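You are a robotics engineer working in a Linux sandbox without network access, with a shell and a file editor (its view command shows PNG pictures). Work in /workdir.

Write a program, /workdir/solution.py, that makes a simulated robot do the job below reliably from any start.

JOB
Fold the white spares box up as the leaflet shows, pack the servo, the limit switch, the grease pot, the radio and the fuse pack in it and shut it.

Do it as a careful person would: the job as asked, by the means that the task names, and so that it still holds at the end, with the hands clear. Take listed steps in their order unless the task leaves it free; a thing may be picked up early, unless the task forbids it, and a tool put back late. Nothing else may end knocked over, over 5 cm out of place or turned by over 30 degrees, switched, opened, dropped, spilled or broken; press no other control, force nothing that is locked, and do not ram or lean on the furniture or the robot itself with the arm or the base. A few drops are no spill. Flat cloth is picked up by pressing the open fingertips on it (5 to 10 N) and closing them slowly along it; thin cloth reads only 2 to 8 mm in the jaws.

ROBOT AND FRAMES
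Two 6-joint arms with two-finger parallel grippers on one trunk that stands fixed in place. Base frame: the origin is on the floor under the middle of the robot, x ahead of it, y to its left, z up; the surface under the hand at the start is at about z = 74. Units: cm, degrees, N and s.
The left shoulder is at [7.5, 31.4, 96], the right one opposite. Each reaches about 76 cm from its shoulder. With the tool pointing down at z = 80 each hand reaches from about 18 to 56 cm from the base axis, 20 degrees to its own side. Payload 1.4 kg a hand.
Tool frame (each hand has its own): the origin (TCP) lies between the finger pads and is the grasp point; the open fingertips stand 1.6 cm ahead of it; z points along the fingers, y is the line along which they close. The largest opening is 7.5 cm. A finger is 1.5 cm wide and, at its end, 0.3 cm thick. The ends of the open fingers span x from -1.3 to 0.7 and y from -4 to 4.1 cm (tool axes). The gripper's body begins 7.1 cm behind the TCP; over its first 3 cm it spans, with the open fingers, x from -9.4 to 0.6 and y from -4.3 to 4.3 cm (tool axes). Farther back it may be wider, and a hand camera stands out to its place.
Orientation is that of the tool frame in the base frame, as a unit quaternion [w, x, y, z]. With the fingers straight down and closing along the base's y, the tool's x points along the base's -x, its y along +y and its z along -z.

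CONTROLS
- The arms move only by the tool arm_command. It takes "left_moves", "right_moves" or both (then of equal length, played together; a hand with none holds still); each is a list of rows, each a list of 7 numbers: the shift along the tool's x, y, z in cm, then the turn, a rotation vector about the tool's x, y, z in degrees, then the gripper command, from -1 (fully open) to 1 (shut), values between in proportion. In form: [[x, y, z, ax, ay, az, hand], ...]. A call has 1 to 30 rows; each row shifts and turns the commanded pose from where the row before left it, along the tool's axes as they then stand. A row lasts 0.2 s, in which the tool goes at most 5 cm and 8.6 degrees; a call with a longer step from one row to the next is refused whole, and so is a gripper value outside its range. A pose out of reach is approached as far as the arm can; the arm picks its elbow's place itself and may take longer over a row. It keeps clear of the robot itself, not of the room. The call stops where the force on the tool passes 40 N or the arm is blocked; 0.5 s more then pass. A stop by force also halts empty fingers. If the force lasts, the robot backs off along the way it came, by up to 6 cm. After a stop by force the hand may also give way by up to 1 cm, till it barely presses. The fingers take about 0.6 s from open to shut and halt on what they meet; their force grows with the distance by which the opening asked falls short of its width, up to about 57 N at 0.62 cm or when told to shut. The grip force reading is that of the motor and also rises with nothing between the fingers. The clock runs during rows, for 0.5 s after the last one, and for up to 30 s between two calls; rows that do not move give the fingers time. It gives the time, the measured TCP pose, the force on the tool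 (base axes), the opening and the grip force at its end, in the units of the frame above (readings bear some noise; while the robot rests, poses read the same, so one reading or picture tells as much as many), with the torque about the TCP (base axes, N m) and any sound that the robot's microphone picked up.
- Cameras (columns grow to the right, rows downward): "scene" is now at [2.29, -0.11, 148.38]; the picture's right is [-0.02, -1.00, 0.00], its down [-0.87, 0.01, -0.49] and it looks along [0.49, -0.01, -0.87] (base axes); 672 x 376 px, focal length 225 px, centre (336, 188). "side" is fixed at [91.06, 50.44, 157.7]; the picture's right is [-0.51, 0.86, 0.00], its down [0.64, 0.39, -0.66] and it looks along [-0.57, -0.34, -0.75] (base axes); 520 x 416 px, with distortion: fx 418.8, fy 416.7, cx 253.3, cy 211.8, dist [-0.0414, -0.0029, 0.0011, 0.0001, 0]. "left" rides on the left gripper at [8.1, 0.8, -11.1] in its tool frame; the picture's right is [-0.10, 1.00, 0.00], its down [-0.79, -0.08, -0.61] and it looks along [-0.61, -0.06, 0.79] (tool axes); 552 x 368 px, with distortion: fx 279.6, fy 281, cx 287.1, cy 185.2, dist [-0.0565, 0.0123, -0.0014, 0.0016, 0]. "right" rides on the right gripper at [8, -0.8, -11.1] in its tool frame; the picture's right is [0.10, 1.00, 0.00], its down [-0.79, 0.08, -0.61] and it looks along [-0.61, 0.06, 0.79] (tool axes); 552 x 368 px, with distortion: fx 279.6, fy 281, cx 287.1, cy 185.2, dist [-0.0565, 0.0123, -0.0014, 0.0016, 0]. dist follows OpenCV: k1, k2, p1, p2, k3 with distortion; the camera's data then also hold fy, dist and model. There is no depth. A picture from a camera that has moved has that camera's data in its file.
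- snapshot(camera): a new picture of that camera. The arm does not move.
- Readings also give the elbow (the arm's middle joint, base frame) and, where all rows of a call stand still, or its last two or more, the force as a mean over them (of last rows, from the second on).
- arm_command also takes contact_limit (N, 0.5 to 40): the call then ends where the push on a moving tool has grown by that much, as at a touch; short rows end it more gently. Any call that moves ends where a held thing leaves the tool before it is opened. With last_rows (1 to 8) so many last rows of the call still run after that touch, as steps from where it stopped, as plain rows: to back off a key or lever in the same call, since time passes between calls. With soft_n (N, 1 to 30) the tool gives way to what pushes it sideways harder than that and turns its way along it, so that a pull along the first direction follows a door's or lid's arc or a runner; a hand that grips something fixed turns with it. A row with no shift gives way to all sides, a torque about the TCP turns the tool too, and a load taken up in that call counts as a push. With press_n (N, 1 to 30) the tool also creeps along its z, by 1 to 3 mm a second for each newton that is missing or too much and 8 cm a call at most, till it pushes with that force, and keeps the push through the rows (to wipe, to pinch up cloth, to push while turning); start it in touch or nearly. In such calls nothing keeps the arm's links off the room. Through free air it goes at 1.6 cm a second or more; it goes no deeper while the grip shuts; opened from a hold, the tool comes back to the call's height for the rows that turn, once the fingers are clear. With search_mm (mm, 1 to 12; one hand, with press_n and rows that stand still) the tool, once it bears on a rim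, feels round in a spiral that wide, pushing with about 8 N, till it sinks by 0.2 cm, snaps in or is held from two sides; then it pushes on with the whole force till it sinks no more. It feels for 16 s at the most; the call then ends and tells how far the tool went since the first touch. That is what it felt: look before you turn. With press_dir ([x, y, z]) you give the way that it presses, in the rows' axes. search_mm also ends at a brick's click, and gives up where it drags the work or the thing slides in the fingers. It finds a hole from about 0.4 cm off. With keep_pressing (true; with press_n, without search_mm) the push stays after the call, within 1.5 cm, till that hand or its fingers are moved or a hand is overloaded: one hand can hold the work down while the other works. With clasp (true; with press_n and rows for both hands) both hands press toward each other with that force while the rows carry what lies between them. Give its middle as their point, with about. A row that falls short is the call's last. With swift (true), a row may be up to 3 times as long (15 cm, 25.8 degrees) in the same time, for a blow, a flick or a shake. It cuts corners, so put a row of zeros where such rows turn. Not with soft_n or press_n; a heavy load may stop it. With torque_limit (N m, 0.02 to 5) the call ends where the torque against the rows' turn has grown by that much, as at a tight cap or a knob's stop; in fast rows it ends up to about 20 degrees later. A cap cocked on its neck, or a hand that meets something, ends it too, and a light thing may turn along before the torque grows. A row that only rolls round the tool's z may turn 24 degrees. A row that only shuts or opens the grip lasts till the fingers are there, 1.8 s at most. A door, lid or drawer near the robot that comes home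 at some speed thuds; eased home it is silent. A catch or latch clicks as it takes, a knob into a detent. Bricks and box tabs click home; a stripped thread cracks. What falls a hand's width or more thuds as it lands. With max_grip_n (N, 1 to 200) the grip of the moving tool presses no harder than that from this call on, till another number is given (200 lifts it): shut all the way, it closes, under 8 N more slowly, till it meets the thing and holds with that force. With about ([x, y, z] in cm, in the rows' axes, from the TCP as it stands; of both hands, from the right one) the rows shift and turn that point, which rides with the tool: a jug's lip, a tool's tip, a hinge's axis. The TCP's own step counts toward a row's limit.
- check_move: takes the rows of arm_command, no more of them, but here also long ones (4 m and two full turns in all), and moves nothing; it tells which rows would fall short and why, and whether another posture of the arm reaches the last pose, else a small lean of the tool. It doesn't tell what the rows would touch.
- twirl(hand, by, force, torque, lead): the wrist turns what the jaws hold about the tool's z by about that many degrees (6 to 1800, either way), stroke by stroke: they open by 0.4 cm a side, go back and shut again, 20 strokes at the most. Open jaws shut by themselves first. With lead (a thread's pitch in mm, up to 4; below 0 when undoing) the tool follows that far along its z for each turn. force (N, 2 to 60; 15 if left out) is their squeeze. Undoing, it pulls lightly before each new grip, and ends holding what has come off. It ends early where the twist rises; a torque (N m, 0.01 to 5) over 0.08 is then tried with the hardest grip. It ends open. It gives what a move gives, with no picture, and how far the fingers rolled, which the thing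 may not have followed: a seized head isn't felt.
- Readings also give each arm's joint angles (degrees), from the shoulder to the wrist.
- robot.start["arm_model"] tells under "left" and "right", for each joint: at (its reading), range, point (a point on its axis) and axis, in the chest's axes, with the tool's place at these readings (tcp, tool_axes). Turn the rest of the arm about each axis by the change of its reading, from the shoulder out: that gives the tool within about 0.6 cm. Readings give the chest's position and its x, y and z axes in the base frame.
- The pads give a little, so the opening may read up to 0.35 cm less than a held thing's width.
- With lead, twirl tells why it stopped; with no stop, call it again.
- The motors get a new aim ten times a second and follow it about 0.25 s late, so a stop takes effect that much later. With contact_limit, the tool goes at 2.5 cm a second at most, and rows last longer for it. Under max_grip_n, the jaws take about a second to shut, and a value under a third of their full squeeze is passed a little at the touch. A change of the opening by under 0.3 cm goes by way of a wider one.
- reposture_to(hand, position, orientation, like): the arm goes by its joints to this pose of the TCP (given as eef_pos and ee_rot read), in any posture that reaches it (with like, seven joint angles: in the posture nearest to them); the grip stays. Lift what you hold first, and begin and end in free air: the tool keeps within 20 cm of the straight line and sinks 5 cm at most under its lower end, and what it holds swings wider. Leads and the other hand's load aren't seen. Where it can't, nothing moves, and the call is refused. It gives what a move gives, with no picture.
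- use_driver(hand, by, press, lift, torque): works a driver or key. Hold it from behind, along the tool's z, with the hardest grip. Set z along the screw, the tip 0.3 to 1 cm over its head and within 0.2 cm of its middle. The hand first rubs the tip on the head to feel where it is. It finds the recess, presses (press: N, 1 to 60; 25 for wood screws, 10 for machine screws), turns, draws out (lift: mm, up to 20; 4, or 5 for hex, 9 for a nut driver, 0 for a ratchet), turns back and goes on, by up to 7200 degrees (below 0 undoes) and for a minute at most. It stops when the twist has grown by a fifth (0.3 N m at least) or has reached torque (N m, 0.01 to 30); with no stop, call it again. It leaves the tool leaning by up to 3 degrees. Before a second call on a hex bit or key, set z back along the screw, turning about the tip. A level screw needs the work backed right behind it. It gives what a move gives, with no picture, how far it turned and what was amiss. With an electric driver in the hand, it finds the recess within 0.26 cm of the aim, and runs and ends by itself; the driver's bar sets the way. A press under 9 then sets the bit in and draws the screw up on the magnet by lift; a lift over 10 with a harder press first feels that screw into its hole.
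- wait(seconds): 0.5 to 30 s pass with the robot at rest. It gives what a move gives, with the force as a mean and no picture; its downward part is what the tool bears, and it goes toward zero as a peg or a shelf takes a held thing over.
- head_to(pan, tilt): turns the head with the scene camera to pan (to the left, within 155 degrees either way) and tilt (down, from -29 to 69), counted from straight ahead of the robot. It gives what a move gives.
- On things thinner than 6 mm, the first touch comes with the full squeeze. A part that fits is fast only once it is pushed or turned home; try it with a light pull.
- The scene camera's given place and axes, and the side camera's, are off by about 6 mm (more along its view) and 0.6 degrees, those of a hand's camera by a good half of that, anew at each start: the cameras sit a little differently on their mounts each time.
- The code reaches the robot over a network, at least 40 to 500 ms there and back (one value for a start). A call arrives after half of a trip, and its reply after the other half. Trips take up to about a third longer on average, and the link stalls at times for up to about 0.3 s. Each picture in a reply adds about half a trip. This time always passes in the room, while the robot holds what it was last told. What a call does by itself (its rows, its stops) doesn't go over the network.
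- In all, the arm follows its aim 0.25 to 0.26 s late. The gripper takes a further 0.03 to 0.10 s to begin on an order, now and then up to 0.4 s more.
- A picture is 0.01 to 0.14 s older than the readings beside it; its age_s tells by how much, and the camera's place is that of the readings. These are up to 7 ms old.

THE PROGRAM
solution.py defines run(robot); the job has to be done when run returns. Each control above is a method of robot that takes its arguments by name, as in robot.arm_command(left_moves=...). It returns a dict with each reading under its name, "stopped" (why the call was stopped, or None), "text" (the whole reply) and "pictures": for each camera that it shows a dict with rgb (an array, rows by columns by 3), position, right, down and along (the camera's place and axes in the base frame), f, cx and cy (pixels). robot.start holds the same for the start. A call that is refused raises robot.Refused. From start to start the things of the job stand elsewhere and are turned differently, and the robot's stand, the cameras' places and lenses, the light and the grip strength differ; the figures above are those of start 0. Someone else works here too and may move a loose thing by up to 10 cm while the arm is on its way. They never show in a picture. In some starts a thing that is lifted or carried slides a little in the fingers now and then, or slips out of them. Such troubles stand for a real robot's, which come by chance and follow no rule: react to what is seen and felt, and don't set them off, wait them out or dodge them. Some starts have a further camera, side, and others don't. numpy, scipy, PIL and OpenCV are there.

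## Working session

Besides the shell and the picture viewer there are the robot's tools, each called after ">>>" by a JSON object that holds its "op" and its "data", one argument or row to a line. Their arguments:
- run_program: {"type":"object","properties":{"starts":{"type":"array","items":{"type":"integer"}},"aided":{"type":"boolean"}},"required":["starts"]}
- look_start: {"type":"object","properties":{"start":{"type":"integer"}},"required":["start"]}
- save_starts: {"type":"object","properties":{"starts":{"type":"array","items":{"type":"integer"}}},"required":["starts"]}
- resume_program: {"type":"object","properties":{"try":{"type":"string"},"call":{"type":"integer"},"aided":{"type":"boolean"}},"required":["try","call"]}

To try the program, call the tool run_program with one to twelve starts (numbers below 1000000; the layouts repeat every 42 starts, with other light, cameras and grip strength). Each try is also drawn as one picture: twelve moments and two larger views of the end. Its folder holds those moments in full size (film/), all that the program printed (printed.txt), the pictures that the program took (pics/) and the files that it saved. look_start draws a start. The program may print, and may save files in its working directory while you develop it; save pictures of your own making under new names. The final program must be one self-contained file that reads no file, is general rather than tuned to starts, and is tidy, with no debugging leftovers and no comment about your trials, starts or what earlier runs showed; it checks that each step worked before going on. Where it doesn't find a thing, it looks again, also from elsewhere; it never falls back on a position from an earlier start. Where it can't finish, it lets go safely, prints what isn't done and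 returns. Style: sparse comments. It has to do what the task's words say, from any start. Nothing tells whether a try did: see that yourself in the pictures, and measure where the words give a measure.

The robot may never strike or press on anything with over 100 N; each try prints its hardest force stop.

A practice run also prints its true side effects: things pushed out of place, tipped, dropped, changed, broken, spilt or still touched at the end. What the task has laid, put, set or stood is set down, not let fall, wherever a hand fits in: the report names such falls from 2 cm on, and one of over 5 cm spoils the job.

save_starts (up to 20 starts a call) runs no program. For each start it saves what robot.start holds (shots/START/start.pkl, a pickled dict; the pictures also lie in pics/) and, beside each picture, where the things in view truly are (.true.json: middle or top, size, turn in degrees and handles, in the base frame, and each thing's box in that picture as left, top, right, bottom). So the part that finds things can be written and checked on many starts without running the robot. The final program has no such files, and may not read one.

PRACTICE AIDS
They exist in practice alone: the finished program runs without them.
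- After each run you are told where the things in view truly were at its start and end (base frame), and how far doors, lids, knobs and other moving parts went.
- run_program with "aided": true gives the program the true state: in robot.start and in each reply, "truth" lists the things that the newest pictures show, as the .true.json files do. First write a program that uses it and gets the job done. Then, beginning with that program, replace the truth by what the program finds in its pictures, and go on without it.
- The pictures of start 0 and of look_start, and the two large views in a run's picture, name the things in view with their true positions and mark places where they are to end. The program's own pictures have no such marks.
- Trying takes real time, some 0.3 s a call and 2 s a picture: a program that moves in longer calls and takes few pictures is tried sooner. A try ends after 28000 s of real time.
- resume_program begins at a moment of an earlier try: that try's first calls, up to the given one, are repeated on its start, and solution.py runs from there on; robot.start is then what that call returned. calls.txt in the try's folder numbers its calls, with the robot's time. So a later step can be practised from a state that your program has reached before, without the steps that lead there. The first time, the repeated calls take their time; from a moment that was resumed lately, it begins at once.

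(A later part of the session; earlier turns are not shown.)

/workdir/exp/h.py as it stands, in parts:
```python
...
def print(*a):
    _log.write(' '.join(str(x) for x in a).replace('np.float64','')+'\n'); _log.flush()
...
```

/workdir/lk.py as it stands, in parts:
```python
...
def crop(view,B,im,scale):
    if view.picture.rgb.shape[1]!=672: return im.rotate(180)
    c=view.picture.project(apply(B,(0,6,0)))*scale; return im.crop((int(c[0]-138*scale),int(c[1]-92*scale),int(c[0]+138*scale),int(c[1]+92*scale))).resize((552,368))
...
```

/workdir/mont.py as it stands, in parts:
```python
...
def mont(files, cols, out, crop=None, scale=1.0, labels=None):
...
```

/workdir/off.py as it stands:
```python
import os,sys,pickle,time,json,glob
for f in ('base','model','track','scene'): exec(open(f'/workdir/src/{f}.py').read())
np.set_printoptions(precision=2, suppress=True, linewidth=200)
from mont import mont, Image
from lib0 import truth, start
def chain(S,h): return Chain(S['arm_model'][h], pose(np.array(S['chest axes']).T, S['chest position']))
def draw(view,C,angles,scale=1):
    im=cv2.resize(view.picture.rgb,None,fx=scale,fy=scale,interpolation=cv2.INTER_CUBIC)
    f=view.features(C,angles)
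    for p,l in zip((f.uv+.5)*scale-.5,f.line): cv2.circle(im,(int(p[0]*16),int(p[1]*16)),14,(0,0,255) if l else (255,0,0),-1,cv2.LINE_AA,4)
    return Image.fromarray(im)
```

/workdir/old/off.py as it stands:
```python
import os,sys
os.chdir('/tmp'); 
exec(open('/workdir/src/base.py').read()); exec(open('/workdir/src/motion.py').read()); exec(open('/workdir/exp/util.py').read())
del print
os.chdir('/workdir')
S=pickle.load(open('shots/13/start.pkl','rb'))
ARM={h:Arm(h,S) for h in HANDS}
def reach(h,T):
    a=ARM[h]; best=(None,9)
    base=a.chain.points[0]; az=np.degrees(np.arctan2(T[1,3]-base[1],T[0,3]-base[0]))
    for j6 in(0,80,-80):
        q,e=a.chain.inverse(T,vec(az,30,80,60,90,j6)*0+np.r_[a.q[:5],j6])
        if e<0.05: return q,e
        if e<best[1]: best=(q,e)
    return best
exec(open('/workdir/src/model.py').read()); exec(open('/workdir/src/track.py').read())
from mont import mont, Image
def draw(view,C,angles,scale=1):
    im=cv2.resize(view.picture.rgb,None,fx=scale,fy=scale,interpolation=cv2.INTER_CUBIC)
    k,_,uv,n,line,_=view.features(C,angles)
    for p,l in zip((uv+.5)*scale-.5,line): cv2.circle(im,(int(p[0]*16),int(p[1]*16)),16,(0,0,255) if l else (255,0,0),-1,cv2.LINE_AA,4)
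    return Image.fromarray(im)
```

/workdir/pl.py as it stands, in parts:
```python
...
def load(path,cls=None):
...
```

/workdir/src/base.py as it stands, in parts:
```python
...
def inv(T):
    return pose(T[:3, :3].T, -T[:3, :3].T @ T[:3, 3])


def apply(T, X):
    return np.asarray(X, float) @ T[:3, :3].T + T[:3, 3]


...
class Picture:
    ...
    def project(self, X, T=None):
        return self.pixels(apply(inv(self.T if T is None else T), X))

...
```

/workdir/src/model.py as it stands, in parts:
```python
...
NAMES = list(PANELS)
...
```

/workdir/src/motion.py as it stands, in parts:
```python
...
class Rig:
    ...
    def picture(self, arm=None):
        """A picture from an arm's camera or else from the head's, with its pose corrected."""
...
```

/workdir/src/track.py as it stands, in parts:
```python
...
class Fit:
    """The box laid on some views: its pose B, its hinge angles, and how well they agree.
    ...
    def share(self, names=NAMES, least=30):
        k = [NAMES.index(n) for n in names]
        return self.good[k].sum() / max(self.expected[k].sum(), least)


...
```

```bash
cd /workdir && ./lg runs/054_start13; cat runs/054_start13/trace.txt | cut -c1-170 | head -170; cat lk.py pl.py show
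```

```text
runs/054_start13
[519 858s] look   B=(40.3,1.4,-26.2) true(41.1,1.3,-27) share 0.54
89.6 77.9
[530 874s] look right  B=(37.0,1.4,-21.0) true(38.0,1.1,-22) share 0.65
[559 921s] look left wing+ B=(37.1,1.3,-20.7) true(37.8,1.1,-21) wing+=24/22 share 0.52
[569 938s] look left wing+ B=(34.4,2.4,-20.7) true(35.2,2.3,-21) wing+=27/24 share 0.62
[580 956s] look left wing+ B=(31.9,3.3,-20.2) true(32.8,3.2,-21) wing+=31/29 share 0.63
[595 985s] look left wing+ B=(32.7,3.5,-20.7) true(33.7,3.3,-21) wing+=70/71 share 0.55
[617 1019s] look left wing+ B=(32.7,3.5,-20.0) true(33.5,3.3,-21) wing+=81/80 share 0.56
[640 1052s] look left wing+ B=(32.5,3.3,-19.5) true(33.4,3.2,-20) wing+=86/86 share 0.58
checkpoint wing+ call 640
[666 1092s] look left wing- B=(30.1,3.5,-20.6) true(33.4,3.2,-20) wing+=87/86 wing-=56/22 share 0.51
[676 1107s] look left wing- B=(30.3,3.4,-22.2) true(33.6,2.8,-22) wing+=87/86 wing-=60/18 share 0.54
[686 1121s] look left wing- B=(30.4,3.3,-23.3) true(33.6,2.8,-22) wing+=87/86 wing-=51/18 share 0.52
[696 1135s] look left wing- B=(30.6,3.0,-25.1) true(33.7,2.5,-24) wing+=87/86 wing-=52/17 share 0.53
[707 1150s] look left wing- B=(30.8,3.0,-26.5) true(33.9,2.4,-26) wing+=88/86 wing-=53/17 share 0.56
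[720 1173s] look left wing- B=(31.1,3.4,-26.7) true(34.0,2.2,-27) wing+=88/86 wing-=70/17 share 0.45
[742 1212s] look left wing- B=(31.2,2.9,-27.9) true(34.1,2.2,-28) wing+=87/86 wing-=60/18 share 0.47
STOP Trouble the box was not made out
520 pin_aim<travel         0?,-0?,0? |r p-0.0,-74.1,22.96 e-0.0,0.0,-0.0 w7.50 g0 F-1,-0,-1 
521 travel<approach        0?,-0?,0 |r p0.3,-28.9,6.14 e-0.2,0.1,0.3 w2.99 g0 F0,0,1 
522 approach<slide_box     0?,-0?,0 |r p0.3,-29.0,3.08 e-0.2,0.0,0.3 w2.99 g0 F-2,-2,2 
523 settle<approach        0?,-0?,0 |r p0.5,-29.0,2.69 e-0.0,-0.0,-0.1 w2.99 g0 F-4,-6,1 
524 slide_box<choose       0?,-0?,0 |r p0.6,-29.0,2.67 e0.1,0.0,-0.1 w0.18 g53 F-7,-9,1 
525 slide_box<choose       0?,-0?,0 |r p-1.7,-29.6,2.71 e0.8,0.3,-0.1 w0.18 g53 F6,7,5 
526 slide_box<choose       0?,-0?,-0 |r p-2.2,-29.7,2.71 e1.0,0.3,-0.1 w0.18 g53 F6,7,5 
527 let_go<slide_box       0?,-0?,-0 |r p0.6,-29.0,2.74 e1.1,0.2,-0.1 w2.49 g0 F2,-0,-0 
528 let_go<slide_box       0?,-0?,-0 |r p0.1,-29.1,6.63 e0.5,0.1,-0.7 w2.49 g0 F0,0,-2 
531 travel<park            0?,-0?,-0? |r p-1.7,-73.4,22.92 e-0.1,0.0,-0.1 w7.46 g0 F6,-1,2 
532 pin_aim<travel         0?,-0?,-0? |l p-36.1,16.0,23.04 e0.0,-0.0,-0.0 w7.48 g0 F0,0,-1 
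533 travel<approach        0,0,-0 |l p0.5,0.9,8.33 e-0.1,0.1,0.2 w6.28 g0 F-12,-0,-2 |r p-1.7,-73.4,22.91 e-0.1,0.0,-0.1 w7.46 g0 F4,-1,1 
534 travel<approach        0,0,-0 |l p1.3,-1.0,2.14 e-0.1,-0.2,0.3 w6.28 g0 F-1,1,3 
535 approach<prise         0,0,-0 |l p1.3,-0.9,0.97 e-0.1,-0.1,0.4 w6.28 g0 F-1,-0,4 
536 settle<approach        0,0,-0 |l p1.5,-0.8,0.44 e0.0,-0.0,-0.2 w6.28 g0 F-10,-0,2 
537 settle<approach        0,0,-0 |l p1.4,-0.7,0.39 e-0.0,0.1,-0.2 w6.28 g0 F5,0,1 
538 settle<approach        0,0,-0 |l p1.6,-0.9,0.54 e0.2,-0.1,-0.1 w6.28 g0 F-7,-1,-0 
539 press<prise            0,0,-0 |l p1.6,-0.9,0.20 e0.1,-0.1,0.2 w6.28 g0 F-7,-1,2 
540 press<prise            0,0,-0 |l p1.2,-1.0,-0.45 e-0.2,-0.2,-0.3 w6.27 g0 F-11,-0,7 
541 prise<prise_flap       2,0,-0 |l p1.5,-1.0,-0.43 e0.0,-0.2,-0.3 w5.09 g3 F-9,-0,6 
542 press<prise            2,0,-0 |l p1.2,-1.1,-0.89 e-0.2,-0.3,-0.4 w5.09 g2 F-1,0,23 
543 prise<prise_flap       2,0,-0 |l p1.1,-1.1,-0.94 e-0.3,-0.3,-0.4 w5.08 g14 F6,0,24 
544 prise<prise_flap       9,0,-0 |l p1.1,-1.0,-0.70 e-0.4,-0.2,-0.4 w5.05 g13 F3,-2,25 
545 prise<prise_flap       16,0,-0 |l p1.0,-1.0,-0.49 e-0.4,-0.2,-0.4 w5.02 g11 F1,-3,27 
546 prise<prise_flap       24,0,-0 |l p0.9,-1.0,-0.22 e-0.5,-0.2,-0.4 w4.93 g16 F-1,-3,28 
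547 prise<prise_flap       31,0,-0 |l p0.6,-1.0,-0.05 e-0.6,-0.2,-0.5 w4.90 g12 F-2,-1,28 
548 prise<prise_flap       9,0,-0 |l p1.4,-1.1,-0.96 e-0.3,-0.3,-0.4 w5.46 g0 F-1,-2,25 
549 prise<prise_flap       10,0,-0 |l p1.2,-1.1,-0.94 e-0.2,-0.3,-0.4 w5.00 g10 F7,0,23 
550 prise<prise_flap       17,0,-0 |l p1.1,-1.1,-0.72 e-0.4,-0.3,-0.4 w4.96 g8 F2,-0,26 
551 prise<prise_flap       23,0,-0 |l p1.0,-1.0,-0.53 e-0.4,-0.2,-0.4 w4.82 g11 F1,-3,27 
552 prise<prise_flap       30,0,-0 |l p0.9,-1.0,-0.30 e-0.4,-0.2,-0.4 w4.75 g8 F-0,-2,28 
553 prise<prise_flap       37,0,-0 |l p0.7,-1.0,-0.11 e-0.4,-0.2,-0.5 w4.70 g8 F-1,-3,28 
554 prise<prise_flap       44,0,-0 |l p0.5,-1.0,0.00 e-0.5,-0.2,-0.6 w4.60 g9 F-5,-3,28 
555 prise<prise_flap       48,0,-0 |l p0.9,-1.0,0.37 e0.0,-0.2,-0.5 w4.11 g5 F-3,-1,23 
556 prise<prise_flap       22,0,-0 |l p2.0,-1.1,-0.88 e0.4,-0.3,-0.4 w5.48 g0 F-1,-1,23 
557 lift_off<prise         22,0,-0 |l p2.0,-0.8,3.23 e0.4,-0.0,-0.3 w5.53 g0 F1,1,-3 
560 travel<approach        22,0,-0 |l p1.9,-0.9,3.25 e-0.1,-0.1,0.3 w5.01 g0 F-5,0,1 
561 approach<stand_up      22,0,-0 |l p2.0,-0.9,0.72 e-0.0,-0.1,0.3 w5.01 g0 F-0,-0,2 
562 settle<approach        22,0,-0 |l p2.0,-0.9,0.45 e-0.0,-0.1,0.0 w5.01 g0 F-0,1,3 
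563 stand_up<raise_flap    21,0,-0 |l p2.1,-0.8,0.35 e0.1,0.0,-0.1 w2.46 g6 F6,-1,3 
564 stand_up<raise_flap    52,0,-0 |l p-0.5,-0.7,2.48 e-0.5,0.1,-0.4 w0.55 g41 F10,1,1 
565 stand_up<raise_flap    52,0,-0 
566 let_go<raise_flap      24,0,-0 |l p-0.3,-0.7,2.47 e-0.3,0.1,-0.4 w2.46 g0 F-2,-2,-2 
567 let_go<raise_flap      24,0,-0 |l p0.2,-0.7,6.67 e0.2,0.1,-0.7 w2.46 g0 F2,0,-3 
570 travel<approach        24,0,-0 |l p1.8,-0.7,3.38 e-0.2,0.1,0.3 w4.94 g0 F-1,-1,2 
571 approach<stand_up      24,0,-0 |l p1.8,-0.7,0.78 e-0.2,0.1,0.4 w4.94 g0 F-1,-0,2 
572 settle<approach        24,0,-0 |l p1.8,-0.8,0.36 e-0.2,0.0,-0.0 w4.94 g0 F-9,1,1 
573 settle<approach        24,0,-0 |l p2.1,-0.8,0.32 e0.1,0.0,-0.1 w4.94 g0 F-10,0,2 
574 stand_up<raise_flap    27,0,-0 |l p2.3,-0.8,0.48 e0.4,0.0,0.1 w2.29 g7 F6,-0,5 
575 stand_up<raise_flap    50,0,-0 |l p-0.2,-0.8,2.27 e-0.2,-0.0,-0.5 w0.82 g20 F10,-0,-1 
576 stand_up<raise_flap    63,0,-0 |l p-0.6,-0.8,2.57 e-0.6,0.0,-0.2 w0.51 g53 F6,-1,4 
577 let_go<raise_flap      29,0,-0 |l p0.1,-0.8,2.46 e0.1,0.0,-0.3 w2.52 g0 F1,0,0 
578 let_go<raise_flap      29,0,-0 |l p0.5,-0.8,6.61 e0.5,0.0,-0.6 w2.52 g0 F0,-0,-4 
581 travel<approach        29,0,-0 |l p1.6,-0.8,3.62 e-0.2,0.0,0.3 w4.91 g0 F-1,-1,2 
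582 approach<stand_up      29,0,-0 |l p1.6,-0.8,0.80 e-0.2,-0.0,0.4 w4.91 g0 F-1,0,3 
583 settle<approach        29,0,-0 |l p1.7,-0.7,0.25 e-0.2,0.1,-0.2 w4.91 g0 F-7,-1,2 
584 settle<approach        29,0,-0 |l p2.0,-0.8,0.38 e0.2,0.0,-0.0 w4.91 g0 F-8,0,2 
585 settle<approach        29,0,-0 |l p2.0,-0.8,0.40 e0.2,0.0,-0.0 w4.91 g0 F2,-0,0 
586 stand_up<raise_flap    32,0,-0 |l p1.9,-0.8,0.50 e0.1,0.0,0.1 w2.43 g10 F5,-0,4 
587 stand_up<raise_flap    65,0,-0 |l p-0.4,-0.8,2.21 e-0.4,0.0,-0.2 w0.75 g18 F3,0,-1 
588 stand_up<raise_flap    86,0,-0 |l p-1.2,-0.7,2.55 e-1.2,0.1,0.1 w0.20 g53 F0,0,4 
589 bend<raise_flap        121,0,-0 |l p-1.3,-0.5,2.08 e-0.1,0.3,-0.0 w0.17 g53 F-1,-1,7 
590 bend<raise_flap        122,0,-0 |l p-1.1,-0.6,2.12 e0.1,0.2,0.0 w0.17 g53 F-3,-2,7 
591 bend<raise_flap        85,0,-0 |l p2.1,-0.6,2.52 e1.7,0.2,0.1 w0.17 g53 F-6,-1,4 
592 let_go<bend            71,0,-0 |l p1.5,-0.5,2.55 e1.1,0.3,0.1 w2.51 g0 F6,-0,-0 
593 let_go<bend            71,0,-0 |l p0.7,-0.7,6.46 e0.3,0.1,-0.4 w2.51 g0 F2,0,-3 
596 travel<approach        71,0,-0 |l p-0.3,-0.6,6.19 e-0.2,0.2,0.3 w6.97 g0 F-1,0,2 
597 approach<crease        71,0,-0 |l p-0.3,-0.8,1.18 e-0.2,0.0,0.3 w6.97 g0 F-0,-0,3 
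598 settle<approach        71,0,-0 |l p-0.2,-0.7,0.79 e-0.1,0.1,-0.1 w6.97 g0 F-7,-1,2 
599 crease<raise_flap      71,-0,0 |l p-2.3,-0.8,0.54 e0.0,-0.0,-0.3 w6.97 g1 F7,-1,-2 
600 press<crease           71,0,-0 |l p-2.2,-0.8,0.25 e0.1,-0.0,0.0 w6.97 g0 F1,1,2 
601 press<crease           71,0,-0 |l p-2.6,-0.9,-0.45 e-0.3,-0.1,-0.2 w7.01 g0 F2,-2,23 
602 crease<raise_flap      75,0,-0 |l p-2.7,-1.0,-0.30 e-0.4,-0.2,-0.4 w7.00 g0 F3,-2,24 
603 crease<raise_flap      81,0,-0 |l p-2.7,-1.0,0.03 e-0.3,-0.2,-0.4 w6.82 g0 F1,-2,24 
604 crease<raise_flap      86,0,-0 |l p-2.9,-1.0,0.29 e-0.3,-0.2,-0.4 w6.70 g0 F-1,-2,26 
605 crease<raise_flap      93,0,-0 |l p-3.0,-1.0,0.68 e-0.2,-0.2,-0.4 w6.47 g0 F-2,-3,24 
606 crease<raise_flap      95,0,-0 |l p-3.0,-1.0,1.01 e0.0,-0.2,-0.4 w6.19 g0 F-2,-2,20 
607 crease<raise_flap      103,0,-0 |l p-3.3,-1.0,0.96 e0.1,-0.2,-0.4 w5.63 g0 F-3,-2,22 
608 crease<raise_flap      110,0,-0 |l p-3.4,-1.1,0.90 e0.2,-0.3,-0.4 w5.02 g0 F-2,-2,20 
609 crease<raise_flap      117,0,-0 |l p-3.6,-1.1,0.79 e0.3,-0.3,-0.3 w4.43 g0 F-1,-1,16 
610 crease<raise_flap      122,0,-0 |l p-3.7,-1.1,0.58 e0.4,-0.3,-0.2 w3.96 g0 F-8,-3,23 
611 crease<raise_flap      132,0,-0 |l p-3.7,-1.1,0.38 e0.6,-0.3,-0.2 w3.46 g1 F-7,-2,22 
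612 crease<raise_flap      137,0,-0 |l p-3.3,-1.3,0.17 e1.1,-0.5,-0.2 w2.94 g1 F-2,1,18 
613 crease<raise_flap      137,0,-0 |l p-3.3,-1.3,0.17 e1.1,-0.5,-0.2 w2.94 g2 F1,-0,16 
614 crease<raise_flap      80,0,-0 |l p-1.2,-1.2,-0.34 e1.1,-0.4,-0.3 w6.91 g0 F2,-1,23 
615 lift_off<crease        80,0,-0 |l p-1.9,-1.0,5.80 e0.4,-0.2,-0.6 w6.95 g0 F1,0,-4 
618 travel<approach        80,0,-0 |l p-0.5,-0.8,6.07 e-0.0,-0.0,0.2 w6.23 g0 F-0,0,3 
619 approach<crease        80,0,-0 |l p-0.6,-0.9,1.04 e-0.1,-0.1,0.2 w6.23 g0 F0,-0,3 
620 settle<approach        80,0,-0 |l p-0.6,-0.8,0.70 e-0.1,-0.0,-0.2 w6.23 g0 F-7,-0,3 
621 settle<approach        80,0,-0 |l p-0.4,-0.8,0.81 e0.1,-0.0,-0.1 w6.23 g0 F-5,-1,0 
622 crease<raise_flap      80,-0,0 |l p-2.8,-0.9,0.57 e-0.1,-0.1,-0.3 w6.23 g0 F8,-0,-2 
623 press<crease           80,-0,0 |l p-2.6,-0.9,0.37 e0.1,-0.1,0.1 w6.23 g0 F1,-0,2 
624 press<crease           80,0,-0 |l p-2.9,-1.1,-0.39 e-0.2,-0.3,-0.2 w6.24 g0 F-1,0,21 
625 crease<raise_flap      85,0,-0 |l p-3.0,-0.9,-0.14 e-0.3,-0.1,-0.2 w6.23 g0 F2,-2,22 
626 crease<raise_flap      89,0,-0 |l p-3.2,-1.0,0.06 e-0.4,-0.2,-0.2 w6.21 g0 F-0,-2,24 
627 crease<raise_flap      93,0,-0 |l p-3.2,-1.0,0.37 e-0.4,-0.2,-0.2 w6.21 g0 F-2,-3,25 
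628 crease<raise_flap      96,0,-0 |l p-3.3,-1.0,0.70 e-0.4,-0.2,-0.3 w6.20 g0 F-2,-2,24 
629 crease<raise_flap      98,0,-0 |l p-3.4,-1.0,0.98 e-0.4,-0.2,-0.3 w6.19 g0 F-3,-3,24 
630 crease<raise_flap      106,0,-0 |l p-3.7,-1.0,1.00 e-0.3,-0.2,-0.3 w5.66 g0 F-3,-3,23 
631 crease<raise_flap      114,0,-0 |l p-3.9,-1.0,0.92 e-0.3,-0.2,-0.4 w5.02 g0 F-1,-2,16 
632 crease<raise_flap      121,0,-0 |l p-4.1,-1.0,0.70 e-0.2,-0.2,-0.3 w4.47 g0 F-7,-3,28 
633 crease<raise_flap      129,0,-0 |l p-4.2,-1.1,0.64 e-0.1,-0.3,-0.3 w3.96 g0 F-5,-2,18 
634 crease<raise_flap      140,0,-0 |l p-4.2,-1.0,0.40 e0.0,-0.2,-0.2 w3.42 g1 F-6,-3,21 
635 crease<raise_flap      146,0,-0 |l p-3.9,-1.2,0.14 e0.5,-0.4,-0.2 w2.95 g1 F-4,-1,20 
636 crease<raise_flap      146,0,-0 |l p-3.9,-1.2,0.14 e0.5,-0.4,-0.2 w3.01 g1 F-1,-1,20 
637 crease<raise_flap      86,0,-0 |l p-2.0,-1.1,-0.28 e0.7,-0.3,-0.2 w6.17 g0 F1,0,21 
638 lift_off<crease        86,0,-0 |l p-2.5,-0.9,6.02 e0.2,-0.1,-0.4 w6.17 g0 F0,1,-3 
641 travel<approach        1,0,-0 |l p1.8,-3.1,2.47 e0.4,0.1,0.0 w6.33 g0 F-1,0,2 
642 travel<approach        1,0,-0 |l p1.7,-3.1,1.90 e0.2,0.1,0.1 w6.33 g0 F0,0,3 
643 approach<prise         1,0,-0 |l p1.7,-3.2,0.67 e0.2,0.0,0.1 w6.33 g0 F2,1,3 
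644 settle<approach        1,0,-0 |l p1.6,-3.1,0.56 e0.1,0.1,-0.1 w6.33 g0 F4,3,2 
645 settle<approach        1,0,-0 |l p1.4,-3.3,0.55 e-0.0,-0.1,-0.1 w6.33 g0 F4,2,2 
646 press<prise            1,0,-0 |l p1.4,-3.2,0.01 e-0.0,-0.0,-0.0 w6.33 g0 F0,-0,3 
647 press<prise            1,0,-0 |l p1.6,-3.2,-0.33 e0.1,-0.0,-0.2 w6.26 g0 F-3,-3,11 
648 prise<prise_flap       2,0,-0 |l p1.9,-3.2,-0.34 e0.4,0.0,-0.2 w5.23 g11 F-1,-3,11 
649 press<prise            1,0,-0 |l p2.0,-3.1,-0.60 e0.6,0.1,-0.1 w5.23 g10 F6,-3,29 
650 prise<prise_flap       1,0,-0 |l p2.0,-3.1,-0.61 e0.6,0.1,-0.1 w5.23 g11 F7,-3,27 
651 prise<prise_flap       8,0,-0 |l p1.9,-3.1,-0.25 e0.5,0.1,-0.0 w5.21 g9 F4,-4,27 
652 prise<prise_flap       17,0,-0 |l p1.8,-3.2,0.07 e0.4,-0.0,-0.0 w5.12 g14 F4,-3,25 
653 prise<prise_flap       24,0,-0 |l p1.8,-3.2,0.32 e0.4,0.0,0.0 w5.08 g11 F1,-3,25 
654 prise<prise_flap       31,0,-0 |l p1.7,-3.2,0.59 e0.5,-0.0,0.1 w4.89 g9 F0,-4,22 
655 prise<prise_flap       10,0,-0 |l p2.4,-3.0,-0.61 e0.8,0.2,-0.1 w5.54 g0 F4,-2,29 
656 prise<prise_flap       11,0,-0 |l p2.1,-3.1,-0.61 e0.7,0.1,-0.1 w5.01 g14 F3,-2,29 
657 prise<prise_flap       18,0,-0 |l p2.0,-3.1,-0.27 e0.7,0.1,-0.1 w5.00 g13 F4,-2,29 
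658 prise<prise_flap       24,0,-0 |l p1.9,-3.2,0.01 e0.6,0.0,-0.1 w4.95 g10 F4,-2,23 
659 prise<prise_flap       31,0,-0 |l p1.8,-3.1,0.25 e0.6,0.1,-0.0 w4.85 g6 F2,-2,27 
660 prise<prise_flap       38,0,-0 |l p1.7,-3.2,0.48 e0.6,0.0,-0.0 w4.62 g8 F1,-2,23 
661 prise<prise_flap       45,0,-0 |l p1.5,-3.2,0.70 e0.6,0.0,0.2 w4.54 g7 F2,-2,23 
662 prise<prise_flap       50,0,-0 |l p1.5,-3.2,0.90 e0.7,-0.0,0.3 w4.28 g5 F2,0,20 
663 prise<prise_flap       22,0,-0 |l p2.9,-3.0,-0.63 e1.3,0.2,-0.1 w5.60 g0 F4,-3,30 
664 lift_off<prise         22,0,-0 |l p1.0,-3.6,3.25 e-0.7,-0.4,-0.2 w5.67 g0 F0,-1,-2 
667 travel<approach        22,0,-0 |l p1.7,-2.9,4.68 e0.1,0.3,0.0 w4.17 g0 F0,0,3 
668 approach<stand_up      22,0,-0 |l p1.8,-2.9,1.24 e0.2,0.3,0.0 w4.17 g0 F-1,0,3 
669 settle<approach        22,0,-0 |l p1.5,-3.2,1.18 e-0.1,-0.0,-0.0 w4.17 g0 F3,2,1 
670 stand_up<raise_flap    18,-0,0 |l p1.4,-3.4,1.17 e-0.2,-0.2,-0.1 w0.00 g14 F3,2,2 
671 stand_up<raise_flap    18,-0,0 |l p-0.2,-3.6,1.96 e-0.2,-0.4,-0.0 w0.00 g15 F5,2,2 
672 stand_up<raise_flap    18,-0,0 |l p-0.2,-3.5,1.97 e-0.2,-0.3,-0.0 w0.00 g14 F4,1,2 
673 let_go<raise_flap      18,-0,0 |l p-0.2,-3.5,1.98 e-0.2,-0.3,0.0 w2.51 g0 F1,-1,1 
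674 let_go<raise_flap      18,-0,0 |l p-0.2,-3.4,6.23 e-0.2,-0.2,-0.2 w2.51 g0 F-0,-1,-4 
677 travel<approach        18,-0,0 |l p1.6,-3.0,4.93 e0.1,0.2,0.1 w3.90 g0 F-0,2,4 
678 approach<stand_up      18,-0,0 |l p1.6,-2.9,1.54 e0.2,0.3,0.1 w3.90 g0 F1,-0,2 
679 settle<approach        18,-0,0 |l p1.4,-3.2,1.36 e0.0,-0.0,-0.1 w3.90 g0 F4,2,2 
680 stand_up<raise_flap    18,-0,0 |l p1.3,-3.3,1.30 e-0.2,-0.1,-0.1 w0.00 g41 F1,1,3 
681 stand_up<raise_flap    18,-0,0 |l p-0.3,-3.5,1.83 e-0.3,-0.3,-0.1 w0.00 g41 F6,2,1 
682 stand_up<raise_flap    18,-0,0 |l p-0.2,-3.4,1.84 e-0.2,-0.3,-0.1 w0.00 g41 F4,2,1 
683 let_go<raise_flap      18,-0,0 |l p-0.3,-3.5,1.85 e-0.3,-0.3,-0.1 w2.49 g0 F1,-0,-0 
684 let_go<raise_flap      18,-0,0 |l p-0.3,-3.5,6.12 e-0.3,-0.3,-0.3 w2.49 g0 F0,-1,-4 
687 travel<approach        18,-0,0 |l p2.0,-3.1,4.59 e0.3,0.1,0.1 w4.40 g0 F-0,1,3 
688 approach<stand_up      18,-0,0 |l p2.0,-3.0,1.09 e0.3,0.2,0.0 w4.40 g0 F-0,1,3 
689 settle<approach        18,-0,0 |l p1.7,-3.3,1.01 e-0.0,-0.1,-0.0 w4.40 g0 F4,2,2 
690 stand_up<raise_flap    16,0,-0 |l p1.6,-3.3,0.98 e-0.1,-0.1,-0.1 w0.00 g9 F0,1,0 
691 stand_up<raise_flap    17,-0,0 |l p-0.3,-3.4,1.93 e-0.3,-0.2,-0.0 w0.00 g10 F5,2,2 
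692 stand_up<raise_flap    17,-0,0 |l p-0.3,-3.3,1.93 e-0.3,-0.1,-0.0 w0.00 g10 F5,3,2 
693 let_go<raise_flap      17,-0,0 |l p-0.3,-3.4,1.96 e-0.3,-0.2,-0.0 w2.52 g0 F0,-1,-0 
694 let_go<raise_flap      17,-0,0 |l p-0.4,-3.4,6.07 e-0.4,-0.2,-0.4 w2.52 g0 F0,1,-4 
697 travel<approach        17,-0,0 |l p2.0,-2.9,4.48 e0.2,0.3,0.0 w4.42 g0 F-0,1,2 
698 approach<stand_up      17,-0,0 |l p2.0,-3.0,1.15 e0.3,0.2,0.1 w4.42 g0 F-0,1,4 
699 settle<approach        17,-0,0 |l p1.7,-3.2,0.93 e0.0,0.0,-0.1 w4.42 g0 F3,4,2 
700 settle<approach        17,-0,0 |l p1.6,-3.2,0.99 e-0.1,-0.0,-0.1 w4.42 g0 F4,3,2 
701 stand_up<raise_flap    17,0,-0 |l p1.6,-3.3,0.99 e-0.1,-0.1,-0.1 w0.00 g0 F1,0,2 
702 stand_up<raise_flap    17,0,-0 |l p-0.2,-3.4,1.88 e-0.2,-0.2,-0.1 w0.00 g0 F5,2,2 
703 stand_up<raise_flap    17,0,-0 |l p-0.2,-3.4,1.84 e-0.2,-0.2,-0.1 w0.00 g0 F4,2,1 
704 let_go<raise_flap      17,0,-0 |l p-0.2,-3.5,1.87 e-0.2,-0.3,-0.1 w2.52 g0 F-0,-0,0 
705 let_go<raise_flap      17,0,-0 |l p-0.4,-3.5,6.11 e-0.4,-0.4,-0.4 w2.52 g0 F0,-1,-4 
708 travel<approach        17,0,-0 |l p2.2,-1.0,4.88 e0.5,0.2,-0.1 w4.30 g0 F0,0,2 
709 travel<approach        17,0,-0 |l p2.0,-1.0,4.44 e0.3,0.2,-0.1 w4.30 g0 F0,-0,3 
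710 approach<stand_up      17,0,-0 |l p2.0,-1.0,1.10 e0.3,0.2,-0.0 w4.30 g0 F1,1,3 
711 settle<approach        17,0,-0 |l p1.7,-1.3,0.96 e-0.0,-0.1,-0.1 w4.30 g0 F4,2,3 
712 settle<approach        17,0,-0 |l p1.5,-1.2,1.01 e-0.2,0.0,-0.1 w4.30 g0 F2,-0,-0 
713 settle<approach        17,0,-0 |l p1.7,-1.2,1.04 e-0.0,-0.0,-0.1 w4.30 g0 F-4,-1,-3 
exec(open('/workdir/off.py').read())
for f in ('motion','calib','bench'): exec(open(f'/workdir/src/{f}.py').read())
def load(path):
    d=pickle.load(open(path,'rb')); vs=[]
    for p,doubt in d['views']:
        P=Picture.__new__(Picture); P.balls=[]; P.__dict__.update(p); vs.append(View(P,doubt))
    j=Bench.__new__(Bench); j.B=d['B']; j.angles=d['angles']; return j,vs,d
def crop(view,B,im,scale):
    if view.picture.rgb.shape[1]!=672: return im.rotate(180)
    c=view.picture.project(apply(B,(0,6,0)))*scale; return im.crop((int(c[0]-138*scale),int(c[1]-92*scale),int(c[0]+138*scale),int(c[1]+92*scale))).resize((552,368))
def show(paths,out='/workdir/v/a.png',cols=4,scale=0.7,raw=False):
    ims=[];lab=[]
    for p in paths:
        j,vs,d=load(p); fit=j.interpret(vs,d['changed'],d['slide'])
        for v,C in zip(vs,fit.cameras):
            s=2 if v.picture.rgb.shape[1]==672 else 1
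            ims.append(crop(v,fit.B,draw(v,inv(fit.B)@(C if not raw else shift(0,0,-500)),fit.angles,s),s)); lab.append(p[-7:-4])
    mont(ims,cols,out,labels=lab,scale=scale)

def table(paths):
    for p in paths:
        j,vs,d=load(p); t=time.time(); fit=j.interpret(vs,d['changed'],d['slide']); T=d['T']
        print(p[-22:],'B %.1f %.1f %.1f'%(fit.B[0,3],fit.B[1,3],yaw_of(fit.B)),T.get('box',[[0,0],0])[0][:2],T.get('box',[0,0])[1],' '.join(f"{n}={a:.0f}/{T.get(n,-99):.0f}"+(f'~{fit.spread[n]:.1f}s{fit.share(family(n),12):.2f}' if n in d['changed'] else '') for n,a in fit.angles.items() if abs(a)>2 or abs(T.get(n,0))>2),'share %.2f %.1fs'%(fit.share(),time.time()-t))
if __name__=='__main__':
    if sys.argv[1]=='-t': table(sys.argv[2:])
    else: show(sys.argv[1:],cols=2 if len(sys.argv)<5 else 4,scale=1 if len(sys.argv)<5 else 0.7)
import sys,os
os.chdir('/tmp')
for f in 'base model track scene motion calib bench plan folds items job'.split():
    if os.path.exists(f'/workdir/src/{f}.py'): exec(compile(open(f'/workdir/src/{f}.py').read(),f,'exec'))
import pickle,time
np.set_printoptions(precision=2, suppress=True, linewidth=200)
def load(path,cls=None):
    cls=cls or Folder
    d,arms,T=pickle.load(open('/workdir/'+path,'rb')); j=cls.__new__(cls); j.__dict__.update(d); j.arms=[]
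    for a in arms: x=Arm.__new__(Arm); x.load=np.zeros(2); x.unsure=True; x.__dict__.update(a); x.chain=Chain.__new__(Chain); x.chain.__dict__.update(a['chain']); j.arms.append(x)
    j.T=T
    def slide(goal): print('slide',j.B[:2,3],yaw_of(j.B),'->',goal[:2,3],yaw_of(goal)); j.B=goal
    j.slide_box=slide
    return j
#!/usr/bin/env python3
import sys,glob,os
sys.path.insert(0,'/workdir')
from mont import *
d=sorted(glob.glob('/workdir/runs/*'),key=lambda x:int(os.path.basename(x).split('_')[0]))[-1]
a=sys.argv[1:]
if a and a[0].startswith('runs'): d='/workdir/'+a.pop(0)
print(d)
if os.path.exists(d+'/log.txt') and '-q' not in a: print(open(d+'/log.txt').read())
p=open(d+'/printed.txt').read()
if p.strip() and '-q' not in a: print(p[-1500:])
f=[x for x in sorted(glob.glob(d+'/pics/*.png')) if '/000_' not in x]
a=[x for x in a if x!='-q']
if a: f=eval('f'+a[0])
if f: mont([Image.open(x).rotate(0 if 'side' in x or 'scene' in x else 180) for x in f],3 if len(f)<=9 else 4,'/workdir/v/a.png',labels=[x[-14:] for x in f],scale=0.9 if len(f)<=9 else 0.7)
```

```bash
cd /workdir && ls runs/054_start13 runs/054_start13/film start0/pics; cat shots/13/pics/000_scene.true.json | python3 -c "
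import json,sys
for t in json.load(sys.stdin): print(t)" | cut -c1-420
```

```text
runs/054_start13:
calls.txt
ck_wing+.pkl
film
film.png
log.txt
look_519.pkl
look_530.pkl
look_559.pkl
look_569.pkl
look_580.pkl
look_595.pkl
look_617.pkl
look_640.pkl
look_666.pkl
look_676.pkl
look_686.pkl
look_696.pkl
look_707.pkl
look_720.pkl
look_742.pkl
look_753.pkl
pics
printed.txt
solution.py
trace.txt

runs/054_start13/film:
00_804s.png
01_858s.png
02_874s.png
03_921s.png
04_939s.png
05_985s.png
06_1053s.png
07_1107s.png
08_1135s.png
09_1151s.png
10_1212s.png
11_1232s.png

start0/pics:
000_left.json
000_left.png
000_right.json
000_right.png
000_scene.json
000_scene.png
000_side.json
000_side.png
time_s
things
```

```bash
cd /workdir && cat off.py mont.py; cat > /tmp/t1.py <<'EOF'
exec(open('/workdir/lk.py').read().split("if __name__")[0])
ims=[]
for p in ['runs/054_start13/look_666.pkl','runs/054_start13/look_640.pkl']:
    j,vs,d=load(p)
    ang=dict(j.angles); T=d['T']
    for n in d['changed']: ang[n]=T[n]
    fit=Fit(vs,j.B,ang,{n:2 for n in ang if ang[n]>2},slide=0.5,reaches=(5,3,3))
    print(p,fit.B[:2,3],fit.merit,fit.share(),{n:(g,e) for n,g,e in zip(NAMES,fit.good,fit.expected)})
    print({n:round(a) for n,a in fit.angles.items()},{k:v for k,v in T.items() if isinstance(v,float)})
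    for v,C in zip(vs,fit.cameras):
        s=5 if v.picture.rgb.shape[1]==672 else 1.5
        im=draw(v,inv(fit.B)@C,fit.angles,s)
        if s==5:
            c=v.picture.project(apply(fit.B,(0,8,0)))*s; im=im.crop((int(c[0]-414),int(c[1]-276),int(c[0]+414),int(c[1]+276)))
        else: im=im.rotate(180)
        ims.append(im)
mont(ims,2,'/workdir/v/a.png')
EOF
python3 /tmp/t1.py
```

```text
import os,sys,pickle,time,json,glob
for f in ('base','model','track','scene'): exec(open(f'/workdir/src/{f}.py').read())
np.set_printoptions(precision=2, suppress=True, linewidth=200)
from mont import mont, Image
from lib0 import truth, start
def chain(S,h): return Chain(S['arm_model'][h], pose(np.array(S['chest axes']).T, S['chest position']))
def draw(view,C,angles,scale=1):
    im=cv2.resize(view.picture.rgb,None,fx=scale,fy=scale,interpolation=cv2.INTER_CUBIC)
    f=view.features(C,angles)
    for p,l in zip((f.uv+.5)*scale-.5,f.line): cv2.circle(im,(int(p[0]*16),int(p[1]*16)),14,(0,0,255) if l else (255,0,0),-1,cv2.LINE_AA,4)
    return Image.fromarray(im)
import sys
from PIL import Image, ImageDraw
def mont(files, cols, out, crop=None, scale=1.0, labels=None):
    ims=[]
    for i,f in enumerate(files):
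        im=Image.open(f).convert('RGB') if isinstance(f,str) else f
        if crop: im=im.crop(crop)
        if scale!=1: im=im.resize((int(im.width*scale),int(im.height*scale)),Image.LANCZOS)
        d=ImageDraw.Draw(im); d.text((3,3),labels[i] if labels else (f[-22:] if isinstance(f,str) else ''),fill=(255,255,0))
        ims.append(im)
    w=max(i.width for i in ims);h=max(i.height for i in ims)
    rows=(len(ims)+cols-1)//cols
    M=Image.new('RGB',(w*cols,h*rows))
    for i,im in enumerate(ims): M.paste(im,((i%cols)*w,(i//cols)*h))
    M.save(out)
runs/054_start13/look_666.pkl [32.3   3.27] 34.25 0.43896103896103894 {'floor': (np.int64(0), np.int64(0)), 'front': (np.int64(0), np.int64(0)), 'roll': (np.int64(36), np.int64(36)), 'inner': (np.int64(0), np.int64(0)), 'back': (np.int64(17), np.int64(18)), 'lid': (np.int64(8), np.int64(14)), 'flap': (np.int64(33), np.int64(51)), 'side+': (np.int64(2), np.int64(41)), 'front ear+': (np.int64(0), np.int64(0)), 'back ear+': (np.int64(3), np.int64(31)), 'wing+': (np.int64(1), np.int64(55)), 'side-': (np.int64(0), np.int64(40)), 'front ear-': (np.int64(0), np.int64(0)), 'back ear-': (np.int64(12), np.int64(28)), 'wing-': (np.int64(57), np.int64(71))}
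{'front': 89, 'roll': 180, 'back': 0, 'lid': 0, 'flap': 0, 'side+': 90, 'front ear+': 90, 'back ear+': 75, 'wing+': 86, 'side-': 89, 'front ear-': 90, 'back ear-': 65, 'wing-': 21} {'front ear-': 89.6, 'top': 77.9, 'inner': 101.0, 'front': 89.6, 'side-': 88.8, 'flap': 0.8, 'front ear+': 89.6, 'lid': 0.0, 'wing+': 86.5, 'wing-': 21.8, 'back': -0.1, 'back ear+': 74.7, 'back ear-': 64.1, 'side+': 90.7, 'roll': 178.9}
runs/054_start13/look_640.pkl [32.48  3.36] 92.10000000000002 0.572463768115942 {'floor': (np.int64(0), np.int64(0)), 'front': (np.int64(0), np.int64(0)), 'roll': (np.int64(36), np.int64(36)), 'inner': (np.int64(0), np.int64(0)), 'back': (np.int64(32), np.int64(34)), 'lid': (np.int64(8), np.int64(9)), 'flap': (np.int64(47), np.int64(47)), 'side+': (np.int64(1), np.int64(41)), 'front ear+': (np.int64(0), np.int64(0)), 'back ear+': (np.int64(6), np.int64(69)), 'wing+': (np.int64(26), np.int64(38)), 'side-': (np.int64(0), np.int64(40)), 'front ear-': (np.int64(0), np.int64(0)), 'back ear-': (np.int64(12), np.int64(28)), 'wing-': (np.int64(69), np.int64(72))}
{'front': 89, 'roll': 180, 'back': 0, 'lid': 0, 'flap': 0, 'side+': 90, 'front ear+': 90, 'back ear+': 75, 'wing+': 87, 'side-': 89, 'front ear-': 90, 'back ear-': 65, 'wing-': 0} {'front ear-': 89.6, 'top': 77.9, 'inner': 101.0, 'front': 89.6, 'side-': 88.8, 'flap': 0.8, 'front ear+': 89.6, 'lid': 0.1, 'wing+': 86.5, 'wing-': 0.9, 'back': -0.1, 'back ear+': 74.7, 'back ear-': 64.1, 'side+': 90.7, 'roll': 178.9}
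```

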